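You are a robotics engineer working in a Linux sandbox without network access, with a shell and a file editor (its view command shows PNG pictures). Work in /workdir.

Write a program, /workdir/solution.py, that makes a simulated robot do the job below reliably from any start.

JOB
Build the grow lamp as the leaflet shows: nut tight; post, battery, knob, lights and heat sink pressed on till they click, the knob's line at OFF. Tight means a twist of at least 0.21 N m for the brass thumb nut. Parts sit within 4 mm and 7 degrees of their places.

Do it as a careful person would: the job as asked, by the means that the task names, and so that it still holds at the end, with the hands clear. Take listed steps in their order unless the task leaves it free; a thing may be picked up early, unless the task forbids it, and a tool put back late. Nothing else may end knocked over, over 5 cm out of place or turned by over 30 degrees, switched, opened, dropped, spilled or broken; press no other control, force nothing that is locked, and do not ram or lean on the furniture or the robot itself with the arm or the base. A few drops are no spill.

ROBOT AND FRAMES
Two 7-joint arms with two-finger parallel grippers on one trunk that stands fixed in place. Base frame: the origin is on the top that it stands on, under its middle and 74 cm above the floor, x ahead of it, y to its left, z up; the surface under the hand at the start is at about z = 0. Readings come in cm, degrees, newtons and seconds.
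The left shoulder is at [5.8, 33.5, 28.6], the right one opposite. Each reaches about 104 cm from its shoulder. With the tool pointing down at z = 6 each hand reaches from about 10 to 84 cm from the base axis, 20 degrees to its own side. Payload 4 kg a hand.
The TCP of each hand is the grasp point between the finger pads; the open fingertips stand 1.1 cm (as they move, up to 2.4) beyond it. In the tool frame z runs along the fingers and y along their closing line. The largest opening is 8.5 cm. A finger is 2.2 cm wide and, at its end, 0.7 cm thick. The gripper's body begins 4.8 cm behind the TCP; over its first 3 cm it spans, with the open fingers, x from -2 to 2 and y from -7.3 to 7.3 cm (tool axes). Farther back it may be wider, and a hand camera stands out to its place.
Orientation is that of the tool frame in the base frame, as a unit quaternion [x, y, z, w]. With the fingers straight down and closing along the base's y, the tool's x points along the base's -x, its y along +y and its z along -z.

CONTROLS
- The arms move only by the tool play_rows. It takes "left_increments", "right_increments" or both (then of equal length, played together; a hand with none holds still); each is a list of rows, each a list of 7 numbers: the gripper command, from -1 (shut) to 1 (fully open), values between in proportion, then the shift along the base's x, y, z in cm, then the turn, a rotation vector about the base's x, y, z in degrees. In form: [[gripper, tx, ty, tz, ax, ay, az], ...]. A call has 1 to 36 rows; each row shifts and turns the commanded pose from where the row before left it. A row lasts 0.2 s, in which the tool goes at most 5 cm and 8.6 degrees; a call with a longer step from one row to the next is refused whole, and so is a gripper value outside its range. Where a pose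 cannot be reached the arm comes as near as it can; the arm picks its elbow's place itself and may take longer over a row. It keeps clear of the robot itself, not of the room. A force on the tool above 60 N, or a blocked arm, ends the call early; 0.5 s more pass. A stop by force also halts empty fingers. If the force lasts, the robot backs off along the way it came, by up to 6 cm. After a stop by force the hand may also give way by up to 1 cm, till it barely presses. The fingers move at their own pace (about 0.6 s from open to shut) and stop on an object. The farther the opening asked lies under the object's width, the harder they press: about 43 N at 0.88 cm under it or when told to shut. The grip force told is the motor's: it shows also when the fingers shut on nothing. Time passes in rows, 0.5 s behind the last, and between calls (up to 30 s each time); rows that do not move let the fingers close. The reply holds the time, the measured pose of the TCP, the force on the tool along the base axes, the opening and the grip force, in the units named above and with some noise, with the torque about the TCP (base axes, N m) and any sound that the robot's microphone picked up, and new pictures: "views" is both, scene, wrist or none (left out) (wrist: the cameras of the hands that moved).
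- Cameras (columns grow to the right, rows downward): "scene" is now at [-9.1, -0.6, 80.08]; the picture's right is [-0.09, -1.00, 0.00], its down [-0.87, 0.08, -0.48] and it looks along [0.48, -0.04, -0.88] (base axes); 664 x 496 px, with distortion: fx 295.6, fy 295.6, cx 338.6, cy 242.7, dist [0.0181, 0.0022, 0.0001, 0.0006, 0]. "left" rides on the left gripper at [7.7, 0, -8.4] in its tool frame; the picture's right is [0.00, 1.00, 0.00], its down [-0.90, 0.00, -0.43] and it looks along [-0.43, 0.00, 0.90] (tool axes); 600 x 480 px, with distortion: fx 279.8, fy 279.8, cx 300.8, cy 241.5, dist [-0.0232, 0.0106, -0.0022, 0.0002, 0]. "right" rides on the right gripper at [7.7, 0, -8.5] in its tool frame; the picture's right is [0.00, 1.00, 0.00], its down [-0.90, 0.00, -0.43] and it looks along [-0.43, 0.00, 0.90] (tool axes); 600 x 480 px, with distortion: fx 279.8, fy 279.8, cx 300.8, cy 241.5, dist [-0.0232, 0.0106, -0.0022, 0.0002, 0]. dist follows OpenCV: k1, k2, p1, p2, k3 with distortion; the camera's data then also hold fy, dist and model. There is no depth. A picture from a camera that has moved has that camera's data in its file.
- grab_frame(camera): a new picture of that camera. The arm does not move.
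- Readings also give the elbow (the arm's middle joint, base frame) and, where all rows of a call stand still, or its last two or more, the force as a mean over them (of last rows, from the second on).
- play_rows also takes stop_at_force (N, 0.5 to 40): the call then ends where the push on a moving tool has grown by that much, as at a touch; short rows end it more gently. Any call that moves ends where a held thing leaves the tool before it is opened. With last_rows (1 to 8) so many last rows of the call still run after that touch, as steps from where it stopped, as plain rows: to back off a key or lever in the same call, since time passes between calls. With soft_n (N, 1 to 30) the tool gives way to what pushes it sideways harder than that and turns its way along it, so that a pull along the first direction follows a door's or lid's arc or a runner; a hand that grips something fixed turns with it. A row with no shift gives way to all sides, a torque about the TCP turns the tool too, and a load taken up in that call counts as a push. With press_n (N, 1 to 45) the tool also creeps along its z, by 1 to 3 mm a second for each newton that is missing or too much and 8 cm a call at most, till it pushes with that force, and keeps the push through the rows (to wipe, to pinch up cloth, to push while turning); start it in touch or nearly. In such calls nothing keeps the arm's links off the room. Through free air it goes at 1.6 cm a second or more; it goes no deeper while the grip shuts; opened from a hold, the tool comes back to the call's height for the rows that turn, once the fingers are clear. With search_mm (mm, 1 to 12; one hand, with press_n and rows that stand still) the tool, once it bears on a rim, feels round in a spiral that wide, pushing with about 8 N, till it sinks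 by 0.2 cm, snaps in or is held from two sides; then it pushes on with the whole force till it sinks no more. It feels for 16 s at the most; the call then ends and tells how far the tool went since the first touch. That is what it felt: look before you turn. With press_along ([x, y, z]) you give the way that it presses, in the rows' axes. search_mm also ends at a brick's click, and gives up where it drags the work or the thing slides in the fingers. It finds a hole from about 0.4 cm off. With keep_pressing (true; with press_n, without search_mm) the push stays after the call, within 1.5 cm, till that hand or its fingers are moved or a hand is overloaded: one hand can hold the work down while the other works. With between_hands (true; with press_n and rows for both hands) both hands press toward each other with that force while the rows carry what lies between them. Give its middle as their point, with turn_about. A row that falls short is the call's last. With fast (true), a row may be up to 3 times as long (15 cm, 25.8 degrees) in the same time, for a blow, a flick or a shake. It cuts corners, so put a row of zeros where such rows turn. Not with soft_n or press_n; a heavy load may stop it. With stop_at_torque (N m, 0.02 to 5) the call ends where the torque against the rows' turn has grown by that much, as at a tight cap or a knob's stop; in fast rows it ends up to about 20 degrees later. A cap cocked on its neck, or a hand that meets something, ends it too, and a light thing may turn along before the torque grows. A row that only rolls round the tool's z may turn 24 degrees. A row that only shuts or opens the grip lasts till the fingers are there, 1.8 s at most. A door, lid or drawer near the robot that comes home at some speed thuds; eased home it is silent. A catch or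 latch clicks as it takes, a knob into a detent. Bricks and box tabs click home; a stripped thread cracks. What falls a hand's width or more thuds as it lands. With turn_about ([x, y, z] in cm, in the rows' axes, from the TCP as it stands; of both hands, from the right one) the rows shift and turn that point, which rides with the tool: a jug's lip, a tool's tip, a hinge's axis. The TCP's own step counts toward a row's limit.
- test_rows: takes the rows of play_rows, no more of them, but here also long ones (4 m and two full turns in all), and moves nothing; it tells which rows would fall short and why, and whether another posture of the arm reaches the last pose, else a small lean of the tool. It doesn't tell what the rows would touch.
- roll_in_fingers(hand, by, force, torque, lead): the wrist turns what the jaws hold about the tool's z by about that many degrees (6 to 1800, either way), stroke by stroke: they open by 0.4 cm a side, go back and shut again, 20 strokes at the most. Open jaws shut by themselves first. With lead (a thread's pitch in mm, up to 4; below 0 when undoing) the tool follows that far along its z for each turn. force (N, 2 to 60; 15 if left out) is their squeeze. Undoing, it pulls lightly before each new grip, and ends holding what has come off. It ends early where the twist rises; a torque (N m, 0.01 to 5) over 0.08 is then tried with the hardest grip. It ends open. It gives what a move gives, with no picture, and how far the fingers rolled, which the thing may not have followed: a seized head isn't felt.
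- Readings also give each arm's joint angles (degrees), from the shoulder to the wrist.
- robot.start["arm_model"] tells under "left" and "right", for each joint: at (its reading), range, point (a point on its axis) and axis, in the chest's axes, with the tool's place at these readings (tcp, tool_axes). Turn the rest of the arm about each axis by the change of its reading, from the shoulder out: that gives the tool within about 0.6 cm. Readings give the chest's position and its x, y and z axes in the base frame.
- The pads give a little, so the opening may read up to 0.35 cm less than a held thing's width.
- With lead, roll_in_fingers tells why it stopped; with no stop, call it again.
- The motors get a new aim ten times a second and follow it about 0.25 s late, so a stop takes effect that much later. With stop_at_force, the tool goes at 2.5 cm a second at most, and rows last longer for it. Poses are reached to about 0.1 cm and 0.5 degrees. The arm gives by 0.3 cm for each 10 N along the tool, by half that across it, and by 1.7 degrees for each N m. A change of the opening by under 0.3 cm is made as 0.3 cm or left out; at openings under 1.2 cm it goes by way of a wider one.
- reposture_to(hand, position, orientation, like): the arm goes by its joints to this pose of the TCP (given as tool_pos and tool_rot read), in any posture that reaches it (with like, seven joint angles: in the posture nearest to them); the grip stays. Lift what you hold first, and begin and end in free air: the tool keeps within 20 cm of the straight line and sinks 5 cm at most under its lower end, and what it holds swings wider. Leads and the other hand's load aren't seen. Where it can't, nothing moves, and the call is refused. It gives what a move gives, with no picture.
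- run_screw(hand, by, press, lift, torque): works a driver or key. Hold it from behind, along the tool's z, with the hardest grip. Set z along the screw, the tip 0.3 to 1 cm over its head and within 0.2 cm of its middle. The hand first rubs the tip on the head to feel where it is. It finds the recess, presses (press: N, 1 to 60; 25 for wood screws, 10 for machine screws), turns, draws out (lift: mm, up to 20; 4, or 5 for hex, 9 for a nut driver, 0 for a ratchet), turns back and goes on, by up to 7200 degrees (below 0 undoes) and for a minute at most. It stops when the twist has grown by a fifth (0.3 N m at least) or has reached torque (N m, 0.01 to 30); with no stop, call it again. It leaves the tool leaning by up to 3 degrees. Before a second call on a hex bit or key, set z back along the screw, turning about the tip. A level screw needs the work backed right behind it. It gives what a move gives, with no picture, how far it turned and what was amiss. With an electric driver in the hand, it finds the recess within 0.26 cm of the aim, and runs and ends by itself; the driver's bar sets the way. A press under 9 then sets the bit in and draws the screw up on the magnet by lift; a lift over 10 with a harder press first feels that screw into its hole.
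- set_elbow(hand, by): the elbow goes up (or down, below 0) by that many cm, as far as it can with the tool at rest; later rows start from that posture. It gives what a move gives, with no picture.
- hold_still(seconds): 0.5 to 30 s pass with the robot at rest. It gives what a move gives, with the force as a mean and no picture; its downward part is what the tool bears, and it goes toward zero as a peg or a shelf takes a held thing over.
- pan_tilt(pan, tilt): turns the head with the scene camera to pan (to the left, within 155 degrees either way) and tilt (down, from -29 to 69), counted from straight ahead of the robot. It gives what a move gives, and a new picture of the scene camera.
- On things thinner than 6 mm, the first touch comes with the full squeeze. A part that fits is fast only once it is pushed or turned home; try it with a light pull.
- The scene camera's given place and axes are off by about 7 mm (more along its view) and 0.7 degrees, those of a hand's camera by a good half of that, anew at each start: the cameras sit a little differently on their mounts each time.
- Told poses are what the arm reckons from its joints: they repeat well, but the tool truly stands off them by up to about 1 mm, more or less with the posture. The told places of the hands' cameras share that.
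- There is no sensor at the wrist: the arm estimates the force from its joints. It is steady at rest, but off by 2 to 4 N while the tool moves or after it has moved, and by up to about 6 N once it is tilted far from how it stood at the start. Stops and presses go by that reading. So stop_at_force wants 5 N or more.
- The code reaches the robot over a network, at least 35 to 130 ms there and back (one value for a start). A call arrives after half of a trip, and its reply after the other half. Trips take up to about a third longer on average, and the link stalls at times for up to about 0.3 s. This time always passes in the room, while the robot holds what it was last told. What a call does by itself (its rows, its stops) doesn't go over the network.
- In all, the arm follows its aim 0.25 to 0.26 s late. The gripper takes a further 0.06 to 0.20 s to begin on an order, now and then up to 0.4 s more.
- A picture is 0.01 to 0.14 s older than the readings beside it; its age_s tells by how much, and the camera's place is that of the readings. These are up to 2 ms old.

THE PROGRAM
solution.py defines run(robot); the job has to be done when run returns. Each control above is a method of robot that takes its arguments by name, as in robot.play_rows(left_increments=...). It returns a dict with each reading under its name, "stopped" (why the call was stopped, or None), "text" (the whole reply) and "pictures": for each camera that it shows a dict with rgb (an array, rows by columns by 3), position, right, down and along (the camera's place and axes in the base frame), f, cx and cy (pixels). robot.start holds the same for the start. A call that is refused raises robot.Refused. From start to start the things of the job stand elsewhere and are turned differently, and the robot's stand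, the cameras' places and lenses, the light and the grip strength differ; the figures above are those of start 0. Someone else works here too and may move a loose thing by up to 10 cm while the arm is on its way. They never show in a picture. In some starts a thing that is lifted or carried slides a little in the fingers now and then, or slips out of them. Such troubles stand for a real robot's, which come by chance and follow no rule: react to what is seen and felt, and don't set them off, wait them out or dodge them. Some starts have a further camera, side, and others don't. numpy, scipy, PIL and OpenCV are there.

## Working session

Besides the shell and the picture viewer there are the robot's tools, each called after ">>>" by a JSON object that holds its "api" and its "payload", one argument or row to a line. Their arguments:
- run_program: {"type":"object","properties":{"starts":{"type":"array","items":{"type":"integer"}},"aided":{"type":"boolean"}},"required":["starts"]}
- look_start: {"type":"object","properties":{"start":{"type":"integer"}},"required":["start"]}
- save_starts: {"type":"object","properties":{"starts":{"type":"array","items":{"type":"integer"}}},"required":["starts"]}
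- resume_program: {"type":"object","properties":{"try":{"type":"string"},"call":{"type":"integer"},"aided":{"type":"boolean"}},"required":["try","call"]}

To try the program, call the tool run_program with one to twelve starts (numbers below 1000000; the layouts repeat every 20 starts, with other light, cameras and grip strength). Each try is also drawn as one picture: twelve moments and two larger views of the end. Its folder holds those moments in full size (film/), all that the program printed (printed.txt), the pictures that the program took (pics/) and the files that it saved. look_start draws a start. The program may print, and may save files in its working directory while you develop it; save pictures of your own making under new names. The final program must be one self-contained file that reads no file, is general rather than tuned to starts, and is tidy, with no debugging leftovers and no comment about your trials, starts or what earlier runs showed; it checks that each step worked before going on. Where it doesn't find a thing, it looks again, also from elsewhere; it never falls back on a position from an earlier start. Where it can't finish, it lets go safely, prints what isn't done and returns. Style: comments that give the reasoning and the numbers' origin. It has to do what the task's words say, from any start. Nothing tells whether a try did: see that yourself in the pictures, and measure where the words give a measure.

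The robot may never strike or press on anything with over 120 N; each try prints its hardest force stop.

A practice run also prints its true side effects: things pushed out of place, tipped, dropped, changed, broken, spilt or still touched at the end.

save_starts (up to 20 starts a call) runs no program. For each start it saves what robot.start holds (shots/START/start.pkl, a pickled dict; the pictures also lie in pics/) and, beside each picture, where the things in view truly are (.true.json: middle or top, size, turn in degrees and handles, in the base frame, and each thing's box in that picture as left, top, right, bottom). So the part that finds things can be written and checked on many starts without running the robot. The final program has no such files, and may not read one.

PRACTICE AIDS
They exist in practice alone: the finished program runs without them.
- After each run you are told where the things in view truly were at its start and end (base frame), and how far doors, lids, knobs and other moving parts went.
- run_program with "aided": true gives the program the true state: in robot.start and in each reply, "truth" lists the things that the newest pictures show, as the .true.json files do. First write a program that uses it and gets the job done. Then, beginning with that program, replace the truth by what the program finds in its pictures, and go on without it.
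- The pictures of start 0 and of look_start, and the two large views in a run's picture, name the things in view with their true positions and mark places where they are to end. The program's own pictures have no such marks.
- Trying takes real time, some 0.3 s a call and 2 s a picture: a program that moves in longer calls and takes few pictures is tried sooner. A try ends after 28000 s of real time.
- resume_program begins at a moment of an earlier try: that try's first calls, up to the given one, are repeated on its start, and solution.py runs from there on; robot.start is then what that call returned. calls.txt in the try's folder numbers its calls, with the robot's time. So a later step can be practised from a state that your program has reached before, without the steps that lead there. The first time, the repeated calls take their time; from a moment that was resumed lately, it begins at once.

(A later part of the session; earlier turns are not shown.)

```bash
cd /workdir; cat src/30_vision.py
```

```text
# ---------------------------------------------------------------- vision

# The ranges of log(red / green), log(blue / green) and log brightness that each
# material takes under the room's lights, in a camera that shows its own hand as HAND_GREY.
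HAND_GREY = np.float32([56, 55.5, 57.5])
TOE = 14        # with this added, sRGB values are a plain power of the light
PALETTE = {
    'olive': ((-0.17, -0.03), (-0.11, 0.0), (3.9, 4.85)),
    'clay': ((0.42, 0.66), (-0.6, -0.2), (3.8, 5.0)),
    'white': ((-0.05, 0.09), (-0.25, 0.04), (5.25, 5.6)),
    'shaded': ((-0.06, 0.14), (-0.36, 0.06), (4.7, 5.6)),       # the side of a white thing
    'red': ((0.7, 1.6), (-0.25, 0.08), (3.9, 5.2)),
    'line': ((0.14, 1.6), (-0.18, 0.08), (4.2, 5.5)),           # red, blurred with white
    'blue': ((-0.7, -0.15), (0.4, 1.0), (4.0, 5.2)),
    'label': ((-0.7, -0.05), (0.15, 1.0), (4.3, 5.4)),          # blue, blurred with white
    'paper': ((-0.08, 0.1), (-0.1, 0.1), (4.4, 5.6)),
    'steel': ((-0.08, 0.1), (-0.15, 0.1), (4.4, 5.6)),          # where it mirrors the ceiling
    'black': ((-0.12, 0.16), (-0.5, 0.18), (2.0, 4.25)),
    'dark': ((-0.06, 0.18), (-0.55, 0.16), (3.0, 4.6)),
    'green': ((-0.8, -0.28), (-0.78, -0.35), (4.0, 5.15)),
    'brass': ((0.12, 0.45), (-2.6, -0.85), (3.9, 5.3)),
    'wood': ((0.14, 0.4), (-0.6, -0.2), (4.3, 5.35)),
    'cream': ((-0.03, 0.12), (-0.6, -0.15), (4.6, 5.6)),
    'yellow': ((0.07, 0.22), (-0.85, -0.62), (4.6, 5.35)),
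    'grey': ((-0.08, 0.04), (-0.04, 0.07), (4.8, 5.35)),
}


def likeness(tones, colour, shade=0.0):
    """How well pixels fit a colour of the palette, which may be darker by shade, from 0 to 1."""
    low, high = np.float32(PALETTE[colour]).T
    miss = (tones - np.clip(tones, low - np.float32(shade * Z), high)) / np.float32([0.05, 0.07, 0.15])
    return np.exp(-(miss ** 2).sum(2) / 2)


@dataclass(eq=False)
class Body:
    """A shape at a pose: in the base frame, or in the tool's if it rides with the hand."""
    shape: Shape
    pose: np.ndarray
    in_hand: bool = False
    score: float = 0.0


def score_of(body):
    return body.score


def middle_of(body):
    return apply(body.pose, body.shape.middle)


def lowest(body):
    return (body.shape.corners @ body.pose[2, :3]).min() + body.pose[2, 3]


def squared(body, normal):
    """The body turned about its middle to lie true against a face with that normal
    (the table, a finger's pad), if that takes less than 8 degrees."""
    own = normal @ body.pose[:3, :3]
    R = body.pose[:3, :3] @ turn_onto(np.where(np.abs(own) < 0.14, 0, own), own)
    return Body(body.shape, frame(middle_of(body) - R @ body.shape.middle, R), body.in_hand, body.score)


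def rolled(body, angle):
    """The body in the same place, turned about its own x."""
    R = body.pose[:3, :3] @ turn(angle * X)
    return Body(body.shape, frame(middle_of(body) - R @ body.shape.middle, R), body.in_hand, body.score)


def on_table(body):
    return Body(body.shape, frame(body.pose[:3, 3] * [1, 1, 0], turn(heading(body.pose[:3, 0]) * Z)))


def sample(image, pixels, mode=cv2.INTER_LINEAR):
    return cv2.remap(image, pixels.astype(np.float32), None, mode, borderMode=cv2.BORDER_REPLICATE)


def told_camera(picture):
    u, _, vt = np.linalg.svd(np.c_[picture['right'], picture['down'], picture['along']])
    return frame(picture['position'], u @ vt)


class View:
    """One picture of a hand's camera, with the tool's pose and what may hide things."""

    def __init__(self, arm, reply):
        picture = reply['pictures'][arm.side]
        self.arm, self.lens = arm, picture
        self.told = told_camera(picture)
        self.width = round(reply[arm.side + '_width'], 1)
        self.held, self.blockers = [arm.held] if arm.held else [], []
        self.forget()

    def forget(self):
        """Frees the maps that a search has made."""
        self._likeness, self._grain = {}, {}

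    @property
    def soft(self):
        return cv2.GaussianBlur(self.lens['rgb'].astype(np.float32), (0, 0), 0.7)

    @cached_property
    def tones(self):
        """The picture in the palette's terms, without its camera's cast and exposure."""
        raw = self.soft
        rgb = (raw + TOE) * self.arm.gains - TOE
        # A clipped channel tells only the least that it is: it is taken for the strongest.
        rgb += np.clip((raw - 245) / 8, 0, 1) * (rgb.max(2, keepdims=True) - rgb)
        log = np.log(np.clip(rgb, 0, 255) + 8)
        return np.dstack([log[..., 0] - log[..., 1], log[..., 2] - log[..., 1], log.mean(2)])

    @cached_property
    def slopes(self):
        return [cv2.Sobel(self.soft, -1, dx, 1 - dx, scale=1 / 8) for dx in (1, 0)]

    @cached_property
    def level(self):
        return cv2.GaussianBlur(self.soft.mean(2), (0, 0), 2.5) + 25

    @property
    def camera(self):
        return self.told @ self.arm.correction

    @property
    def tool(self):
        return self.told @ inverse(self.arm.told_mount)

    def place(self, body):
        return self.tool @ body.pose if body.in_hand else body.pose

    def pixels(self, Q):
        """Pixels of points in the camera's frame (OpenCV's lens model)."""
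        k1, k2, p1, p2, _ = map(float, self.lens['dist'])
        z = np.maximum(Q[..., 2], 0.5)
        x, y = np.clip(Q[..., 0] / z, -3, 3), np.clip(Q[..., 1] / z, -3, 3)
        r = x * x + y * y
        s = 1 + k1 * r + k2 * r * r
        u = self.lens['f'] * (x * s + 2 * p1 * x * y + p2 * (r + 2 * x * x)) + self.lens['cx']
        v = self.lens['fy'] * (y * s + p1 * (r + 2 * y * y) + 2 * p2 * x * y) + self.lens['cy']
        return np.stack([u, v], -1)

    def within(self, uv, border=4):
        h, w = self.lens['rgb'].shape[:2]
        u, v = uv[..., 0], uv[..., 1]
        return (u > border) & (v > border) & (u < w - 1 - border) & (v < h - 1 - border)

    def unblocked(self, points, body=None):
        """Which points (base frame) neither the hand nor another known thing hides."""
        eye = self.camera[:3, 3]
        clear = np.ones(len(points), bool)
        for other in [Body(gripper(self.width), np.eye(4), True)] + self.blockers:
            if body is not None and other.shape is body.shape:
                continue
            back = inverse(self.place(other))
            # Edges close to another outline are spoilt by the blur; what is held
            # touches the fingers and can spare no margin.
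            margin = -0.03 if body is not None and body.in_hand or not other.in_hand else 0.15
            clear[clear] = ~other.shape.hides(apply(back, points[clear]), apply(back, eye), margin)
        return clear

    @cached_property
    def open_pixels(self):
        """1 where the picture shows more than the hand and what it holds."""
        h, w = self.lens['rgb'].shape[:2]
        v, u = np.mgrid[3:h:6, 3:w:6].reshape(2, -1)
        rays = np.c_[(u - self.lens['cx']) / self.lens['f'], (v - self.lens['cy']) / self.lens['fy'], np.ones(len(u))]
        hidden = np.zeros(len(rays), bool)
        for body in [Body(gripper(self.width), np.eye(4))] + self.held:
            T = inverse(body.pose) @ self.arm.mount
            hidden |= body.shape.hides(apply(T, 30 * rays), T[:3, 3], 0.3)
        return cv2.resize(np.float32(~hidden).reshape(len(range(3, h, 6)), -1), (w, h))

    def likeness(self, colour):
        if colour not in self._likeness:
            self._likeness[colour] = likeness(self.tones, colour)
        return self._likeness[colour]

    def grain(self, blur):
        """The edges' directions as a field of doubled angles, in which the two sides
        of a line add up and the speckle of a cloth cancels."""
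        if blur not in self._grain:
            gx, gy = self.slopes
            field = np.dstack([(gy * gy - gx * gx).sum(2), (-2 * gx * gy).sum(2)])
            field /= ((gx * gx + gy * gy).sum(2) + (1.5 * EDGE_CONTRAST * self.level) ** 2)[..., None]
            self._grain[blur] = cv2.GaussianBlur(field, (0, 0), blur) * math.hypot(1, blur / 2)
        return self._grain[blur]

    def shown(self, body):
        """Indices of the body's edge samples that are in sight."""
        T, P = self.place(body), body.shape.edges[0]
        eye = apply(inverse(T), self.camera[:3, 3])
        Q = apply(inverse(self.camera) @ T, P)
        index = np.flatnonzero(facing(body.shape.edges, eye) & self.within(self.pixels(Q)) & (Q[:, 2] > 2))
        index = index[~body.shape.hides(P[index], eye)]
        return index[self.unblocked(apply(T, P[index]), body)]

    def trace(self, body, index, reach):
        """Looks across each edge sample for the picture's edge, within about reach
        pixels.  Gives the samples (camera frame), the pixel normals, the offsets
        found, their strengths (0 to 1) and the pixel length each one stands for."""
        T = inverse(self.camera) @ self.place(body)
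        Q = apply(T, body.shape.edges[0][index])
        uv = self.pixels(Q)
        along = self.pixels(Q + body.shape.edges[1][index] @ T[:3, :3].T) - uv
        length = np.linalg.norm(along, axis=1)
        along = unit(along)
        across = along[:, ::-1] * [1, -1]
        steps = np.arange(-math.ceil(4 * reach) - 1, math.ceil(4 * reach) + 2) / 2
        sums = [0, 0]
        for slide in (-1.5, 0, 1.5):
            grid = (uv + slide * along)[:, None] + steps[:, None] * across[:, None]
            for k in (0, 1):
                sums[k] = sums[k] + sample(self.slopes[k], grid, cv2.INTER_CUBIC) / 3
        rise, drift = (np.linalg.norm(sums[0] * d[:, None, :1] + sums[1] * d[:, None, 1:], axis=2)
                       for d in (across, along))
        contrast = np.maximum(rise - drift, 0) / sample(self.level, grid)
        strength = contrast ** 2 / (contrast ** 2 + EDGE_CONTRAST ** 2)
        peak = (rise[:, 1:-1] >= rise[:, :-2]) & (rise[:, 1:-1] > rise[:, 2:])
        merit = peak * (strength * np.sqrt(contrast) * np.exp(-(steps / reach) ** 2 / 2))[:, 1:-1]
        rows, k = np.arange(len(Q)), merit.argmax(1) + 1
        a, b, c = rise[rows, k - 1], rise[rows, k], rise[rows, k + 1]
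        offset = steps[k] + 0.25 * np.clip((a - c) / (a - 2 * b + c - 1e-9), -1, 1)
        return Q, across, offset, strength[rows, k] * peak[rows, k - 1], length

    def pull(self, body, index, reach):
        """The edges' pull on the body, as weighted least-squares rows: the gradient
        of each offset by its point (camera frame), the points, and the offsets."""
        Q, across, offset, strength, length = self.trace(body, index, reach)
        g = np.c_[across, -(across * Q[:, :2]).sum(1) / Q[:, 2]] * self.lens['f'] / Q[:, 2:]
        # An edge is good to about half a pixel, and errs alike over some ten pixels.
        w = np.sqrt(strength * np.minimum(length / 10, 1) / (1 + (2 * offset / reach) ** 2)) / 0.5
        return g * w[:, None], Q, offset * w


EDGE_CONTRAST = 0.02        # slope per pixel, as a share of the brightness: twice the grain
# The reaches, in pixels, by which a fit closes in:
FINE = (2.5, 2, 1.5, 1.2, 1.2)
COARSE = (5, 4, 3, 2, 2, 1.5, 1.2, 1.2)
WIDE = (10, 8, 7, 6) + COARSE       # from near by, this doesn't catch on the wrong side of a thin wall


def pose_rows(view, body, g, Q):
    """Rows for a shift and turn of the body in its parent's axes."""
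    M = view.arm.mount if body.in_hand else view.camera
    g = g @ M[:3, :3].T
    return np.c_[g, np.radians(np.cross(apply(M, Q) - body.pose[:3, 3], g))]


def fit(body, views, sigma, reaches=FINE):
    """The body moved onto its edges in the views.  sigma is how well its pose was
    known: three shifts and three turns in its parent's axes."""
    body, start = Body(body.shape, body.pose, body.in_hand), body.pose
    prior = 1 / np.maximum(sigma, 1e-4) ** 2
    for n, reach in enumerate(reaches):
        if n % 3 == 0:
            indices = [view.shown(body) for view in views]
        H = np.diag(prior)
        b = -prior * offset(start, body.pose)
        for view, index in zip(views, indices):
            if len(index):
                g, Q, r = view.pull(body, index, reach)
                J = pose_rows(view, body, g, Q)
                H, b = H + J.T @ J, b + J.T @ r
        body.pose = nudged(body.pose, np.linalg.solve(H, b))
    body.score = agreement(body, views, indices)
    return body


def agreement(body, views, indices):
    """The share of the edges in sight that the pictures bear out."""
    found, sought = 0.0, 10.0
    for view, index in zip(views, indices):
        if len(index):
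            _, _, offset, strength, length = view.trace(body, index, 1.2)
            found += (length * strength * np.exp(-(offset / 1.2) ** 2 / 2)).sum()
            sought += length.sum()
    return found / sought


def balance(arm, views):
    """Sets the camera's gains by its own hand, a grey card that every picture shows."""
    logs = np.log(np.vstack([view.soft[view.open_pixels == 0] for view in views]) + TOE)
    level = logs.mean(1, keepdims=True)
    arm.gains = (HAND_GREY + TOE) / np.exp(np.median(logs - level, axis=0) + np.median(level))


def calibrate(arm, foot, views):
    """Corrects the camera's place on its hand (told to about 0.4 cm and 0.4 degrees)
    till the views agree on the foot."""
    foot = on_table(foot)
    start = foot.pose
    prior = 1 / np.r_[0.4, 0.4, 0.6, 0.5, 0.5, 0.5, 2, 2, 0.02, 0.02, 0.02, 5] ** 2
    for n, reach in enumerate((8, 6, 5) + COARSE):
        if n % 3 == 0:
            indices = [view.shown(foot) for view in views]
        H, b = np.diag(prior), -prior * np.r_[offset(np.eye(4), arm.correction), offset(start, foot.pose)]
        for view, index in zip(views, indices):
            if len(index):
                # Blur takes half a pixel off a dark outline, so that from 33 cm the foot
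                # looks 0.2 cm farther off than it is; this goes with the distance squared.
                seeming = Body(foot.shape, shifted(foot.pose, -0.2 * (view.camera[2, 3] / 33) ** 2 * Z))
                g, Q, r = view.pull(seeming, index, reach)
                J = np.c_[-g, -np.radians(np.cross(Q, g)), pose_rows(view, foot, g, Q)]
                H, b = H + J.T @ J, b + J.T @ r
        step = np.linalg.solve(H, b)
        arm.correction = arm.correction @ nudged(np.eye(4), step[:6])
        foot.pose = nudged(foot.pose, step[6:])
    return agreement(foot, views, indices)
```

```bash
cd /workdir; cat src/35_search.py src/50_arm.py
```

```text
# ---------------------------------------------------------------- finding things

def batches(places, views, radius):
    """Each view with batches of the places that it shows, in its camera's frame."""
    for view in views:
        back = inverse(view.camera)
        middles = np.float32(apply(back, places))
        some = np.flatnonzero(view.within(view.pixels(middles), -8 * radius) & (middles[:, 2] > 5))
        for i in range(0, len(some), 4000):
            yield view, back[:3, :3], some[i:i + 4000], middles[some[i:i + 4000], None]


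def colour_near(colour, places, views):
    """The share of the views that show the colour close to each place."""
    cross = np.vstack([0 * X, 0.85 * np.eye(3), -0.85 * np.eye(3)])
    found, sought = np.zeros(len(places)), np.full(len(places), 0.2)
    for view, back, some, middles in batches(places, views, 0):
        uv = view.pixels(middles + np.float32(cross @ back.T))
        weight = sample(view.open_pixels, uv[:, :1])[:, 0]
        found[some] += weight * sample(view.likeness(colour), uv).max(1)
        sought[some] += weight
    return found / sought


def telling(shape, R):
    """Which of the shape's spots have a known colour when it is turned by R: steel
    mirrors whatever is about, unless it faces up."""
    _, N, colours = shape.spots
    return (colours != 'steel') | (N @ R[2] > 0.6)


def colour_match(shape, R, places, views):
    """For the shape turned by R with its middle at each of the places: the share
    of its spots facing the cameras that have their colours."""
    if not shape.spots:
        return np.ones(len(places))
    P, N, colours = (column[telling(shape, R)] for column in shape.spots)
    P, N = (P - shape.middle) @ R.T, N @ R.T
    found, sought = np.zeros(len(places)), np.ones(len(places))
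    for view, back, some, middles in batches(places, views, shape.radius):
        front = unit(view.camera[:3, 3] - places[some]) @ N.T > 0.3
        for colour in set(colours[front.any(0)]):
            k = (colours == colour) & front.any(0)
            uv = view.pixels(middles + np.float32(P[k] @ back.T))
            weight = front[:, k] * view.within(uv) * sample(view.open_pixels, uv)
            found[some] += (weight * sample(view.likeness(colour), uv)).sum(1)
            sought[some] += weight.sum(1)
    return found / sought


def edge_match(shape, R, places, views, step):
    """The same for its edges: how well they run with the pictures' grain, blurred
    to suit the step between the places."""
    edges = [column[::len(column) // 160 + 1] for column in shape.edges]
    found, sought = np.zeros(len(places)), np.full(len(places), 10.0)
    for view, back, some, middles in batches(places, views, shape.radius):
        front = facing(edges, (view.camera[:3, 3] - places[some]) @ R + shape.middle)
        k = front.any(0)
        P, along = (np.float32(v[k] @ R.T @ back.T) for v in (edges[0] - shape.middle, edges[1]))
        Q = middles + P
        uv = view.pixels(Q)
        du, dv = np.moveaxis(along[:, :2] - Q[..., :2] / np.maximum(Q[..., 2:], 1) * along[:, 2:], 2, 0)
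        weight = front[:, k] * view.within(uv) * sample(view.open_pixels, uv)
        blur = round(0.55 * step * view.lens['f'] / np.median(middles[..., 2]) + 0.5)
        grain = sample(view.grain(min(blur, 8)), uv)
        run = (grain[..., 0] * (du * du - dv * dv) + grain[..., 1] * 2 * du * dv) / (du * du + dv * dv + 1e-9)
        found[some] += (weight * np.minimum(run, 0.8)).sum(1)
        sought[some] += weight.sum(1)
    return found / sought


def best_views(point, views, count=4):
    """The views that show a point from nearest by."""
    def distance(view):
        Q = apply(inverse(view.camera), point)
        uv = view.pixels(Q)
        shown = Q[2] > 2 and view.within(uv, 20) and sample(view.open_pixels, uv[None, None])[0, 0] > 0.5
        return np.linalg.norm(Q) + 100 * (not shown)
    return sorted(views, key=distance)[:count]


def colours_shown(body, views):
    """The share of the body's spots in plain sight that have their colours."""
    found, sought = 0.3, 0.3
    for view in views if body.shape.spots else ():
        P, N, colours = body.shape.spots
        T = view.place(body)
        eye = apply(inverse(T), view.camera[:3, 3])
        uv = view.pixels(apply(inverse(view.camera) @ T, P))
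        seen = ((unit(eye - P) * N).sum(1) > 0.3) & view.within(uv) & ~body.shape.hides(P, eye, -0.08)
        for k in np.flatnonzero(seen & telling(body.shape, T[:3, :3]) & view.unblocked(apply(T, P), body)):
            # In the hand's shadow, or turned from the light, a face is a third as bright;
            # and at a low angle the window's glare leaves a third of its colour.
            tones = sample(view.tones, uv[None, k:k + 1]) * [[1, 1, 1], [1.7, 1.7, 1], [3, 3, 1]]
            found += max(likeness(tones, colours[k])[0, 0], 0.75 * (likeness(tones, colours[k], 1.2) * [1, 0.9, 0.8]).max())
            sought += 1
    return found / sought


def colour_beyond(body, colour, views):
    """The share of a halo just outside the body's outline that has the colour still,
    as when a small model is laid over a piece of something larger."""
    found, sought = 0.0, 1.0
    for view in views:
        Q = apply(inverse(view.camera) @ view.place(body), body.shape.corners)
        if Q[:, 2].min() > 2:
            uv = view.pixels(Q)
            grown = uv[:, None] + Shape.outline(O, 2.5 + 0.3 * view.lens['f'] / Q[:, 2].mean(), 0)[::6, :2]
            hull = cv2.convexHull(np.float32(grown.reshape(-1, 2)))[:, 0]
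            halo = np.linspace(hull, np.roll(hull, 1, 0), 8)
            weight = view.within(halo) * sample(view.open_pixels, halo) * np.linalg.norm(halo[1] - halo[0], axis=1)
            found += (weight * sample(view.likeness(colour), halo)).sum()
            sought += weight.sum()
    return found / sought


def read_line(knob, views):
    """The knob turned so that its line lies on the reddest ray of its top, and how
    clearly that ray stands out, from 0 to 1."""
    angles = np.radians(np.arange(0, 360, 2))
    rays = np.array([np.c_[-r * np.sin(angles), r * np.cos(angles), np.full(180, 1.8)] for r in (0.45, 0.65, 0.85, 1.05)])
    redness, total = np.zeros(180), 1e-9
    for view in views:
        T = view.place(knob)
        eye = apply(inverse(T), view.camera[:3, 3]) - 1.8 * Z
        uv = view.pixels(apply(inverse(view.camera) @ T, rays))
        if unit(eye)[2] > 0.25 and view.within(uv).all():
            weight = 1 / (eye @ eye)
            seen = view.unblocked(apply(T, rays.reshape(-1, 3)), knob).reshape(4, -1)
            redness += weight * (seen * sample(view.tones, uv)[..., 0]).mean(0)
            total += weight
    redness = (redness - np.median(redness)) / total
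    peak = np.maximum(redness - 0.6 * redness.max(), 0)
    T = knob.pose @ frame(R=turn(heading([peak @ np.cos(angles), peak @ np.sin(angles)]) * Z))
    return Body(knob.shape, T, knob.in_hand, knob.score), min(redness.max() / 0.08, 1)


def lettered(battery, views):
    """How clearly the lettering stands upright on the battery's sides: about 1 if it is in
    plain sight, 0 if not.  Only this tells the battery's top from its other long faces."""
    x, z = np.mgrid[-2.1:2.11:0.1, 0.4:2.41:0.1].reshape(2, -1)
    strokes = np.vstack([np.linspace(a, b, 12) for line in LETTERING for a, b in itertools.pairwise(line)])
    ink = np.exp(-(cdist(np.c_[x, z], strokes).min(1) / 0.22) ** 2)
    terms, clarity = np.c_[ink, np.ones(len(x)), x, z, z * z], 0.0       # the rest takes up glare and shade
    for view, side in itertools.product(views, (1, -1)):
        P = apply(battery.pose, np.c_[side * x, np.full(len(x), -1.4 * side), z])
        uv = view.pixels(apply(inverse(view.camera), P))
        slope = -side * unit(view.camera[:3, 3] - P.mean(0)) @ battery.pose[:3, 1]
        seen = view.within(uv) & view.unblocked(P, battery)
        if slope > 0.15 and seen.mean() > 0.6:
            paleness = sample(view.tones, uv[None, seen])[0, :, :2].sum(1)
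            clarity += min(slope / 0.4, 1) * np.linalg.lstsq(terms[seen], paleness, rcond=None)[0][0]
    return clarity


def ribbed(body, views):
    """How strongly lines run over the body's middle, from 0 to 1."""
    spots = [view.pixels(apply(inverse(view.camera) @ view.place(body), [[body.shape.middle]])) for view in views]
    return min(1, np.mean([np.linalg.norm(sample(view.grain(3), uv)) for view, uv in zip(views, spots)]))


def appraise(body, views, sigma, reaches=COARSE):
    """The body fitted, with a score for how far edges and colours bear it out."""
    body = fit(body, views, sigma, reaches)
    up = views[0].place(body)[2, 2]
    if body.shape is KINDS['knob'].shape:
        body, line = read_line(body, views)
        body = fit(body, views, np.minimum(sigma, 0.5), FINE[2:])
        body.score *= 0.6 + 0.4 * line if up > 0.5 else 0.9
    if body.shape is KINDS['nut'].shape and up < -0.5:
        body.score *= 1.25      # an upright nut has no edge that an overturned one lacks
    if body.shape is KINDS['heat sink'].shape and up < -0.5:
        body.score *= 1 - 0.5 * ribbed(body, views)         # its underside has no fins
    body.score *= colours_shown(body, views) ** 0.5
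    return body


def refit(body, views, sigmas):
    """The body fitted with the least of these freedoms that explains the pictures
    nearly as well as any, as a free fit also follows every glint and shadow."""
    best = None
    for sigma in sigmas:
        other = max((appraise(best or body, views, sigma, reaches) for reaches in (COARSE, WIDE)), key=score_of)
        if best is None or other.score > 1.15 * best.score + 0.04:
            best = other
    return best


def tumbled(body, views):
    """The body at the slant that fits best, as one that fell may lean on anything."""
    best, middle = body, middle_of(body)
    for tilt, yaw in itertools.product((5, 20, 35), range(0, 360, 45)):
        R = turn(tilt * turn(yaw * Z) @ X) @ body.pose[:3, :3]
        other = Body(body.shape, frame(middle - R @ body.shape.middle, R))
        other.pose = shifted(other.pose, (lowest(body) - lowest(other)) * Z)
        best = max(best, appraise(other, views, [0.5, 0.5, 0.5, 5, 5, 5], WIDE[2:]), key=score_of)
    return best


def search(kind, views, ground, rests=None, fallen=False):
    """Tries the thing at every place and heading, first by colour, then by edges, and
    fits the best few.  ground(step) gives the places where it might stand."""
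    shape = kind.shape
    step = float(np.clip(shape.radius / 11, 0.35, 1.2))
    places, starts = ground(step), []
    if kind.colour:
        share = colour_near(kind.colour, places + shape.middle[2] * Z, views)
        places = places[share > max(0.35, 0.7 * share.max(initial=0))]
    for rest in rests or kind.rests + kind.propped * fallen:
        period = kind.period if rest in (UPRIGHT, UPSIDE_DOWN) else 360
        tries = []
        count = 4 * math.ceil(math.radians(period) * shape.radius / step / 6)       # square to the table too
        for yaw in np.linspace(0, period, count or 1, endpoint=False):
            R = turn(yaw * Z) @ turn(rest)
            middles = places - ((shape.corners - shape.middle) @ R[2]).min() * Z
            colour = colour_match(shape, R, middles, views)
            good = np.flatnonzero(colour > max(0.3, 0.6 * colour.max(initial=0)))
            worth = colour[good] ** 0.5 * edge_match(shape, R, middles[good], views, step)
            tries += [(worth[i], yaw, middles[good[i]], R) for i in np.argsort(-worth)[:40]]
        kept = []
        for one in sorted(tries, key=lambda t: -t[0]):
            if len(kept) < 3 and all(np.linalg.norm(one[2] - other[2]) > 4 * step
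                                     or abs(wrap(one[1] - other[1], period or 1)) > 40 for other in kept):
                kept.append(one)
        starts += kept

    def weighed(body):
        near = best_views(middle_of(body), views)
        score = body.score * (1 - 0.6 * colour_beyond(body, kind.colour, near) if kind.colour else 1)
        # In doubt, a thing still stands as it was laid out.
        return replace(body, score=score * (1 if body.pose[2, 2] > 0.9 else 0.92))

    def fitted(middle, R):
        if step > 1:        # a large thing has parallel lines, on which a fit from a step off would catch
            close = middle + np.mgrid[-3:4, -3:4, 0:1].reshape(3, -1).T * step / 4
            middle = close[np.argmax(colour_match(shape, R, close, views) * edge_match(shape, R, close, views, step / 4))]
        return appraise(Body(shape, frame(middle - R @ shape.middle, R)), best_views(middle, views),
                        [step, step, 0.1, 0.3, 0.3, 8], (6 * min(step, 0.7) + 2,) + COARSE)

    fits = [fitted(middle, R) for worth, _, middle, R in starts if worth > 0.6 * max(start[0] for start in starts)]
    found = sorted(map(weighed, fits), key=score_of, reverse=True)
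    if fallen:
        for body in sorted(fits, key=lambda body: -weighed(body).score)[:3]:
            leaning = weighed(tumbled(body, best_views(middle_of(body), views)))
            if leaning.score > 1.1 * found[0].score + 0.04:
                found.insert(0, leaning)
    for view in views:
        view.forget()
    return found


# ---------------------------------------------------------------- the arms

UPPER_ARM, FOREARM, HAND = 42.1, 31.45, 30.95       # link lengths in arm_model
NEAREST, FARTHEST = 25.5, 72.0      # wrist from shoulder, a little inside the elbow's range
ARMS_APART = 12.5       # between the arms' axes; the robot stops them at about 11
ARM_GIRTH = 8.0         # the links' radius, and 3 cm to spare
OPEN = 8.5
GIVE = 0.05                         # cm by which a pressing arm's order leads it, per newton


class Setback(Exception):
    """A step went wrong in a way that another look and try may mend."""


class Lost(Setback):
    """A thing was looked for all over the table, and not found."""


def yaw_and_lean(R):
    """A tool orientation as a yaw followed by a lean (a level rotation vector)."""
    lean = unit(np.cross(R[:, 2], Z)) * angle_between(-R[:, 2], Z)
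    return heading((turn(-lean) @ R @ DOWN)[:, 0]), lean


def apart(A, B, cm, degrees):
    d = offset(A, B)
    return bool(np.linalg.norm(d[:3]) > cm or np.linalg.norm(d[3:]) > degrees)


class Arm:
    """One arm with its hand and camera."""

    def __init__(self, robot, side):
        self.robot, self.side, self.reply = robot, side, robot.start
        self.sign = 1 if side == 'right' else -1        # the arms are mirror images
        self.shoulder = np.array([6.0, -33.0 * self.sign, robot.start['chest position'][2]])
        self.told_mount = inverse(self.pose) @ told_camera(robot.start['pictures'][side])
        self.mounts_read = 0
        self.correction = np.eye(4)     # the true camera in the frame of the told one
        self.gains = np.ones(3, np.float32)     # for its red, green and blue
        self.order = self.pose          # the commanded pose, to which the rows add
        self.opening = OPEN
        self.held, self.held_width = None, 0.0      # the body in the fingers
        self.clicks = 0
        self.trail = []                 # the way by which it came to its last stop
        self.rest = frame([38, -57 * self.sign, 27], aim(-150 * self.sign))     # beyond the trays
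        self.neighbour = self.bones(self.rest) * [1, -1, 1]     # the other arm, at its rest
        self.corner = np.array([np.inf, -np.inf])       # of window and wall, once it is known

    @property
    def pose(self):
        R = Rotation.from_quat(self.reply[self.side + '_tool_rot']).as_matrix()
        return frame(self.reply[self.side + '_tool_pos'], R)

    @property
    def width(self):
        return self.reply[self.side + '_width']

    @property
    def upward_force(self):
        return self.reply[self.side + '_contact_force'][2]

    @property
    def joints(self):
        return np.array(self.reply[self.side + '_joint angles'])

    @property
    def mount(self):
        return self.told_mount @ self.correction

    def polar(self, T):
        """Bearing, level distance and height of the wrist, from the shoulder."""
        d = T[:3, 3] - HAND * T[:3, 2] - self.shoulder
        return heading(d), math.hypot(d[0], d[1]), d[2]

    def twist(self, T):
        """About where the last joint stands at a pose; it ends at 175 either way."""
        return wrap(180 + self.sign * (yaw_and_lean(T[:3, :3])[0] - self.polar(T)[0]))

    def posture(self, T):
        """The joint angles of a pose with the elbow straight up."""
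        bearing, out, up = self.polar(T)
        span = np.clip(math.hypot(out, up), 12, UPPER_ARM + FOREARM - 0.01)
        bend = math.acos((span ** 2 - UPPER_ARM ** 2 - FOREARM ** 2) / (2 * UPPER_ARM * FOREARM))
        dip = math.atan2(out, up) - math.asin(FOREARM * math.sin(bend) / span)
        M = (turn(bearing * Z) @ turn(math.degrees(dip + bend) * Y)).T @ T[:3, :3]
        roll = wrap(heading(M[:, 2]), 180)
        M = turn(-roll * Z) @ M
        return np.array([self.sign * bearing, math.degrees(dip), 0, math.degrees(bend), -self.sign * roll,
                         heading(M[[2, 0], 2]), wrap(180 - self.sign * heading(M[1, [1, 0]]))])

    def bones(self, T):
        """Points along the arm's axis at a pose, from the shoulder to the gripper's body."""
        bearing, dip = self.posture(T)[:2] * [self.sign, 1]
        elbow = self.shoulder + turn(bearing * Z) @ turn(dip * Y) @ (UPPER_ARM * Z)
        joints = np.array([self.shoulder, elbow, apply(T, -HAND * Z), apply(T, -10 * Z)])
        return np.linspace(joints[:-1], joints[1:], 8).reshape(-1, 3)

    def leeway(self, T):
        """How far a pose is inside the arm's reach, and clear of the other arm and the room."""
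        span, bones = math.hypot(*self.polar(T)[1:]), self.bones(T)
        return min(span - NEAREST, FARTHEST - span, cdist(bones, self.neighbour).min() - ARMS_APART,
                   ((self.corner - bones[:, :2]) * [1, -1]).min() - ARM_GIRTH)

    def strain(self, T):
        """What a pose costs: nothing in the middle of the joints' ranges, more near
        their ends or with the upper arm plumb, infinite out of reach."""
        _, out, up = self.polar(T)
        if not NEAREST <= math.hypot(out, up) <= FARTHEST or out < 12:
            return np.inf
        q, leeway = self.posture(T), self.leeway(T)
        twist = max(abs(self.twist(T)), abs(q[6]))
        if twist > 150 or abs(q[5]) > 108 or leeway < 0:
            return np.inf
        return (max(0, twist - 120) / 60 + max(0, 8 - q[1]) / 10 + max(0, 3.5 - leeway) / 5
                + max(0, 20 - abs(q[5])) / 20)

    def swing(self, A, B, bulge=0.0):
        """Poses from A to B along which the wrist circles the shoulder, bulging forward
        midway, and the last joint keeps off its ends."""
        ends = []
        for T in (A, B):
            bearing, out, up = self.polar(T)
            yaw = bearing + self.sign * (self.twist(T) - 180)
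            ends.append(np.r_[bearing, out, up, yaw, yaw_and_lean(T[:3, :3])[1]])
        change = np.abs(ends[1] - ends[0])
        steps = max((np.linalg.norm(B[:3, 3] - A[:3, 3]) + 2 * abs(bulge)) / 2.5, (change[3] + np.linalg.norm(change[4:])) / 8)
        poses = []
        for share in np.linspace(0, 1, int(steps) + 2):
            bearing, out, up, yaw, *lean = ends[0] + share * (ends[1] - ends[0])
            R = turn(lean) @ aim(yaw)
            wrist = turn(bearing * Z) @ [out, 0, up] + bulge * math.sqrt(4 * share * (1 - share)) * X
            poses.append(frame(self.shoulder + wrist + HAND * R[:, 2], R))
        return poses

    def row(self, step=np.zeros(6)):
        return [self.opening / 4.25 - 1, *map(float, step)]

    def take(self, reply):
        self.reply = reply
        self.clicks += any(line.startswith('heard') and 'snap' in line
                           for line in reply['text'].splitlines())
        return reply

    def play(self, rows, **options):
        return self.take(self.robot.play_rows(**{self.side + '_increments': rows}, **options))

    def move(self, path, step=4.5, **options):
        """Follows the poses.  Gives False if it was stopped or fell short."""
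        rows, ends = [], []
        for A, B in zip([self.order] + path, path):
            d = offset(A, B)
            n = int(max(np.linalg.norm(d[:3]) / step, np.linalg.norm(d[3:]) / 8.4)) + 1
            rows += [self.row(d / n)] * n
            ends += [nudged(A, d * (i + 1) / n) for i in range(n)]
        for i in range(0, len(rows), 36):
            stopped = self.play(rows[i:i + 36], **options)['stopped']
            goal = ends[i:i + 36][-1]
            if stopped or apart(goal, self.pose, 1.0, 4):
                self.order = self.pose
                self.trail = ends[:np.argmin([np.linalg.norm(offset(T, self.pose)) for T in ends])]
                return False
            # The arm ends some 0.3 mm off its order, anew each time; an offset that
            # lasts means that the order was misjudged, as it is after a press.
            self.order = nudged(goal, offset(goal, self.pose) * (1 if apart(goal, self.pose, 0.17, 1) else 0.25))
        return True

    def fingers(self, opening):
        self.opening = min(opening, OPEN)
        self.play([self.row()])

    def press(self, force, rows=7, **options):
        """Pushes straight down with that force, and stays pushing."""
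        stopped = self.play([self.row()] * rows, press_n=float(force), press_along=[0, 0, -1], **options)['stopped']
        felt = 0 if stopped else np.clip(self.upward_force, 0, force)
        self.order = shifted(self.pose, -GIVE * felt * Z)

    def yield_to_sides(self):
        """Takes off the sideways load that a search may leave."""
        if np.hypot(*self.reply[self.side + '_contact_force'][:2]) > 6:
            self.press(10, soft_n=4)

    def shove(self, by):
        """Orders the pressing tool that much deeper."""
        self.order = shifted(self.order, -by * Z)
        if self.play([self.row(np.r_[-by * Z, 0, 0, 0])])['stopped']:
            self.order = self.pose

    def repose(self):
        """Puts the elbow back up, with the tool ending where it is."""
        self.take(self.robot.reposture_to(
            hand=self.side, position=self.order[:3, 3].tolist(), like=self.posture(self.order).tolist(),
            orientation=Rotation.from_matrix(self.order[:3, :3]).as_quat().tolist()))

    def look(self):
        """A picture at rest.  The camera's place on the hand is averaged over all of
        them, as each reading of the tool is off by some 0.3 mm."""
        self.play([self.row()], views='wrist')
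        view = View(self, self.reply)
        self.mounts_read += 1
        reading = inverse(self.pose) @ view.told
        self.told_mount = nudged(self.told_mount, offset(self.told_mount, reading) / self.mounts_read)
        return view
```

```bash
cd /workdir; cat src/60_scene.py src/70_plan.py
```

```text
# ---------------------------------------------------------------- the table and what is on it

TABLE = Body(Shape().prism((40, 0), (200, 200), -10, 0, edges=''), np.eye(4))
TRUNK = Body(Shape().prism(O, 7, 0, 70, edges='').prism((6, 33), 6, 0, 36, edges='')
             .prism((6, -33), 6, 0, 36, edges=''), np.eye(4))
CORNER = (22, -74)      # where the window behind the table meets the wall on its right, from the leaflet


def nearby(a, b, room, way=None):
    """Whether two bodies' bounding spheres come within room, or would along a way."""
    d = middle_of(b) - middle_of(a)
    if way is not None:
        d = d - max(d @ way, 0) * way
    return np.linalg.norm(d) < a.shape.radius + b.shape.radius + room


def skin_near(a, b, room, way=None):
    """The points of a's skin that may matter to b, in b's frame."""
    if a is TABLE:
        return np.zeros((0, 3))
    P = apply(inverse(b.pose) @ a.pose, a.shape.skin)
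    d = P - b.shape.middle
    if way is not None:
        d = np.cross(d, way @ b.pose[:3, :3])
    return P[(d * d).sum(1) < (b.shape.radius + room) ** 2]


def crowding(mover, obstacles):
    """A cost that grows as the mover nears things, infinite where it would touch."""
    cost = 0.0
    for other in obstacles:
        if nearby(mover, other, 1.5):
            for a, b in ((mover, other), (other, mover)):
                P = skin_near(a, b, 1.5)
                gaps = b.shape.gaps(P).min(1, initial=9)
                if gaps.min() < 0.06:
                    return np.inf
                cost += 0.5 * np.exp(-(gaps if b is other else gaps.min()) / 0.4).sum()
    return cost


def way_clear(mover, obstacles, way, margin):
    """How far the mover must go that way to be past all things by the margin."""
    need = 0.0
    for other in obstacles:
        if nearby(mover, other, 2 * margin, way):
            for a, b, w in ((mover, other, way), (other, mover, -way)):
                P = skin_near(a, b, 2 * margin, w)
                need = max(need, b.shape.way_out(P, w @ b.pose[:3, :3], margin).max(initial=0))
    return need


class Scene:
    """Where each thing was last seen, and which parts are on the lamp."""

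    def __init__(self):
        self.things, self.built = {}, []
        self.corner = np.array([82, -np.inf])

    def others(self, *names):
        return [body for name, body in self.things.items() if name not in names]

    def put(self, name, body):
        """Notes a thing's place.  What is built onto it goes along with it."""
        self.things[name] = body
        for part in self.built:
            if STEP_OF[part].on == name:
                self.put(part, Body(KINDS[part].shape, self.seat(STEP_OF[part])))

    def floor(self, points):
        """The height of the table, the tray or the foot under each point."""
        heights = np.zeros(len(points))
        for name, half, top in (('yellow tray', (12.2, 14.2), TRAY_FLOOR), ('grey tray', (12.2, 14.2), TRAY_FLOOR),
                                ('foot', (11.5, 7), DECK)):
            if name in self.things:
                heights[(np.abs(apply(inverse(self.things[name].pose), points)[:, :2]) < half).all(1)] = top
        return heights

    def ground(self, name, centre, reach):
        """Gives the places where a thing may rest within reach of the centre, by their step."""
        def places(step):
            P = np.mgrid[-reach:reach:step, -reach:reach:step, 0:1].reshape(3, -1).T
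            P = P[np.hypot(P[:, 0], P[:, 1]) <= reach] + [centre[0], centre[1], 0]
            # Drip tubes lie along the wall, and look much like a lying post.
            P = P[(P[:, 0] > 2) & (P[:, 0] < self.corner[0] - 10) & (P[:, 1] > self.corner[1] + 16)]
            if name not in STEP_OF:
                return P
            P[:, 2] = self.floor(P)
            for other, body in self.things.items():
                q = apply(inverse(body.pose), P)
                if other == 'leaflet':          # its pictures of the parts must not be taken for them
                    P = P[(q[:, 1] < 0) | (np.abs(q[:, 0]) > 21 + q[:, 1])]
                elif other in STEP_OF and other != name:
                    taken = np.linalg.norm(q - body.shape.middle, axis=1) < body.shape.radius + 1
                    taken[taken] = body.shape.gaps(q[taken] + 0.5 * body.pose[2, :3]).min(0) < 0.3
                    P = P[~taken]
            return P
        return places

    def rested(self, name):
        """A thing where it was last seen, but at the height and tilt that its support
        gives it, as a camera tells these worst."""
        body = self.things[name]
        if name not in STEP_OF:
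            return on_table(body)
        if name in self.built or self.seated(name, 0.4):
            seat = self.seat(STEP_OF[name])
            if name == 'head' and 'nut' not in self.built:
                seat = seat @ frame(0.05 * Z, turn(DROOP * Y))
            R = turn_onto(body.pose[:3, 2], seat[:3, 2]) @ body.pose[:3, :3]
            return Body(body.shape, frame((*body.pose[:2, 3], seat[2, 3]), R))
        body = squared(body, Z)
        gap = lowest(body) - self.floor(middle_of(body)[None])[0]
        return Body(body.shape, shifted(body.pose, -gap * (abs(gap) < 0.45) * Z))

    def seat(self, step):
        """The pose in which a part is to end."""
        carrier = self.things[step.on].pose
        yaw = heading((carrier if step.on == 'head' else self.things['foot'].pose)[:3, 0])
        height = {'foot': 0, 'post': DECK, 'head': DECK + STEP_OF['head'].seat[2]}[step.on]
        # The stud and the collar on it stay plumb, however the head may hang.
        above = apply(carrier, (0, 0, step.seat[2] if step.on == 'post' else 1.0 * (step.on == 'head')))
        return frame((*above[:2], height), turn(yaw * Z)) @ frame(step.seat)

    def misfit(self, name):
        """How far a part is from its seat: sideways, upward, in tilt and in heading."""
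        step, T = STEP_OF[name], self.things[name].pose
        d = offset(self.seat(step), T)
        return math.hypot(d[0], d[1]), d[2], angle_between(T[:3, 2], Z), wrap(d[5], step.period) if step.period else 0

    def seated(self, name, height):
        """Whether a part stands in its seat, proud of it by no more than height."""
        if STEP_OF[name].on not in ['foot'] + self.built:
            return False
        aside, up, tilt, _ = self.misfit(name)
        return aside < 0.45 and up < height and tilt < 7


# ---------------------------------------------------------------- planning

OVERHEAD = 24.0         # shut fingertips clear the finished lamp (18 high) by over 3 cm
STANDOFF = 4.0          # the hand waits this far back from a part to look at it
STEEPEST = 62           # at a greater slant the hand's body meets the table
LEANS = (0, 10, -10, 20, -20, 30, -30, 45, -45, 60, -60, 75, -75, 90, -90, 105, -105, 120, -120, 135, -135,
         150, -150, 165, -165, 180)


@dataclass(eq=False)
class Plan:
    arm: Arm
    step: Step
    hold: Hold
    grasp: np.ndarray       # the tool in the part's frame
    opening: float
    goal: np.ndarray        # the pose in which the part is to be let go
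    cost: float


def hand_at(T, width):
    return Body(gripper(round(min(width, OPEN), 1), True), T)


def backed(T, by):
    return shifted(T, -by * T[:3, 2])


def slant(T):
    return angle_between(T[:3, 2], -Z)


def pose_cost(arm, T, widths, obstacles):
    """What it costs to bring the hand to a pose along its z and to work the fingers there."""
    if slant(T) > STEEPEST:
        return np.inf
    cost = max(arm.strain(T), arm.strain(backed(T, STANDOFF)), arm.strain(shifted(T, 5 * Z)))
    cost += slant(T) / 20 + max(slant(T) - 48, 0) / 10
    for width in widths:
        if cost < np.inf:
            cost += crowding(hand_at(T, width), obstacles) / len(widths)
    if cost < np.inf and way_clear(hand_at(T, max(widths)), obstacles, -T[:3, 2], 0) > 0:
        return np.inf
    return cost


def grasp_pose(hold, yaw, lean, depth, side):
    """The tool in the part's frame, with the fingertips depth past the band's middle
    and side beside it."""
    R = aim(yaw, lean)
    return frame(hold.middle + (depth - fingertip(hold.width)) * R[:, 2] + side * R[:, 0], R)


def bites(hold, lean):
    """The depths and side shifts at which the pads may take a band, each with a cost for
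    the share of it that isn't well inside them.  A leaning finger has a low corner, which
    the shift brings over a flat part."""
    half, (slope, _, rise) = (hold.high - hold.low) / 2, aim(0, lean)[2]
    band = np.linspace(-half, half, 9)
    for depth in np.arange(half * abs(rise) + 0.6 * abs(slope), -0.25, -max(0.15, half / 5)):
        for side in (0, 0.3, -0.3, 0.6, -0.6) if 0.4 < abs(slope) < 0.9 else (0,):
            inside = np.minimum(1.1 - np.abs(band * slope - side), depth - band * rise)
            if inside.max() > 0.3:          # with less, the fingertips ride over it
                yield depth, side, 2.6 * np.clip(1 - inside / 0.3, 0, 1).mean() + abs(side) / 2


def plan_move(arms, step, part, goals, obstacles, failed=(), leans=LEANS):
    """The best way to take a part and bring it to one of the goals, or None if no arm can
    do it in one grip.  Grips like the failed ones (an arm and a tool's pose each) count as worse."""
    styles, spins = [], step.spins
    starts = [part.pose @ spin for spin in spins]
    for hold, lean in itertools.product(step.holds, leans):
        for yaw in hold.yaws:
            turned = frame(R=aim(yaw, lean))
            ends = [min(poses, key=lambda T: slant(T @ turned)) for poses in (starts, goals)]
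            here, there = (slant(T @ turned) for T in ends)
            for depth, side, cost in bites(hold, lean) if max(here, there) < STEEPEST else ():
                grasp = grasp_pose(hold, yaw, lean, depth, side)
                if all(lowest(hand_at(T @ grasp, hold.width)) > lowest(Body(part.shape, T)) + 0.06 for T in ends):
                    styles.append((hold.cost + cost + (here + there) / 20, hold.cost + cost, there, hold, grasp))
    best = Plan(None, step, None, None, 0, None, np.inf)
    for least, cost, there, hold, grasp in sorted(styles, key=lambda style: style[0]):
        if least + 0.7 > best.cost:         # the floor's nearness alone costs about that
            break
        if crowding(hand_at(grasp, hold.width + 0.7), [Body(part.shape, np.eye(4))]) == np.inf:
            continue
        for arm in arms:
            taking, spin, room = np.inf, None, None
            for turned, (gap, tight) in itertools.product(spins, ((1.8, 0), (0.9, 0.5))):
                T = part.pose @ turned @ grasp
                total = cost + tight + sum(1.5 for other, P in failed if other is arm and not apart(P, T, 3, 40))
                if total + slant(T) / 20 < min(taking, best.cost - there / 20):
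                    total += pose_cost(arm, T, (hold.width, hold.width + gap), obstacles)
                    if total < taking:
                        taking, spin, room = total, turned, gap
            for goal in goals:
                if taking + slant(goal @ grasp) / 20 + 0.2 < best.cost:
                    total = taking + pose_cost(arm, goal @ grasp, (hold.width, hold.width + 1.2), obstacles)
                    if total < best.cost:
                        best = Plan(arm, step, hold, spin @ grasp, hold.width + room, goal @ inverse(spin), total)
    return best if best.arm else None


def open_to_grip(arms, hold, pose, obstacles):
    """Whether a part standing on its edge can be taken from its top side, at half a slant."""
    T = min((pose @ grasp_pose(hold, 0, lean, -0.2, 0) for lean in (45, -45)), key=slant)
    return any(pose_cost(arm, P, (hold.width + 1.2,), obstacles) < 4.2
               for arm in arms for P in (T, T @ frame(R=turn(180 * Z))))


def plan_poke(arms, point, obstacles):
    """An arm, and a pose that sets the lowest edge of its shut fingertips on the point."""
    best = (np.inf, None, None)
    for lean in LEANS[:9]:
        for (rank, arm), yaw in itertools.product(enumerate(arms), range(0, 360, 20)):
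            R = aim(yaw, lean)
            T = frame(point - fingertip(0) * R[:, 2] - np.sign(R[2, 0].round(3)) * -0.9 * R[:, 0], R)
            cost = rank + pose_cost(arm, T, (0,), obstacles) + abs(arm.twist(T) - arm.twist(arm.order)) / 300
            best = min(best, (cost, arm, T), key=lambda option: option[0])
        if best[0] < 2 + abs(lean) / 20:
            break
    return best[1:]


def movers(arm, T):
    """The hand at a pose, and what it holds."""
    return [hand_at(T, max(arm.width, arm.opening))] + ([Body(arm.held.shape, T @ arm.held.pose)] if arm.held else [])


def in_the_open(arm, T, obstacles):
    """The first pose back from T at which the lamp's head isn't in the way up."""
    roofs = [body for body in obstacles if lowest(body) > 10]
    poses = (backed(T, by) for by in range(0, 24, 2))
    return next((P for P in poses if not any(way_clear(mover, roofs, Z, 0) for mover in movers(arm, P))), T)


def plan_route(arm, T, obstacles, walls):
    """Poses to T: straight up, over the obstacles and round the walls, and straight
    down.  A part is carried low, and round tall things rather than over them."""
    best, start, end = (np.inf, None), in_the_open(arm, arm.order, obstacles), in_the_open(arm, T, obstacles)
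    for bulge in (0, 6, -6, 12, -12):
        poses = arm.swing(start, end, bulge)
        lifts = [max(way_clear(mover, obstacles, Z, 1.3 if arm.held else 2.0) for mover in movers(arm, P)) for P in poses]
        # The arm follows a quarter of a second late and cuts corners: so it rises two
        # poses early, sinks as many late, and waits a row at either end.
        heights = np.array([P[2, 3] for P in poses])
        tops = np.where(np.array(lifts) > 0, heights + lifts, 0)
        lifts = np.maximum(maximum_filter(tops, 5, mode='nearest') - heights, 0)
        poses = [shifted(P, lift * Z) for P, lift in zip(poses, lifts)]
        beyond = sum(arm.leeway(P) < -1 or crowding(movers(arm, P)[0], walls) == np.inf for P in poses)
        cost = lifts.mean() + abs(bulge) / 6 + 10 * beyond
        best = min(best, (cost, poses[:1] + poses + poses[-1:]), key=lambda option: option[0])
        if not beyond and (lifts.max() < 4 or not arm.held):
            break
    return [start] * 2 * apart(start, arm.order, 1, 1) + best[1] + [end] * 2 * apart(end, T, 1, 1) + [T]


def plan_view(arm, target, twist, height=OVERHEAD):
    """A pose at that height from which the camera has the target in the clear half
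    of its picture, with the last joint near twist; and its cost."""
    options = []
    for lean in (0, 10, 20, 30, -10, -20):
        R = aim(heading(target - arm.shoulder) + arm.sign * (twist - 180), lean)
        ray, eye = R @ arm.mount[:3, :3] @ (0, -0.2, 1), R @ arm.mount[:3, 3]
        T = frame(target + ray * (height + eye[2] - target[2]) / ray[2] - eye, R)
        options.append((arm.strain(T) + abs(lean) / 40, T))
    return min(options, key=lambda option: option[0])
```

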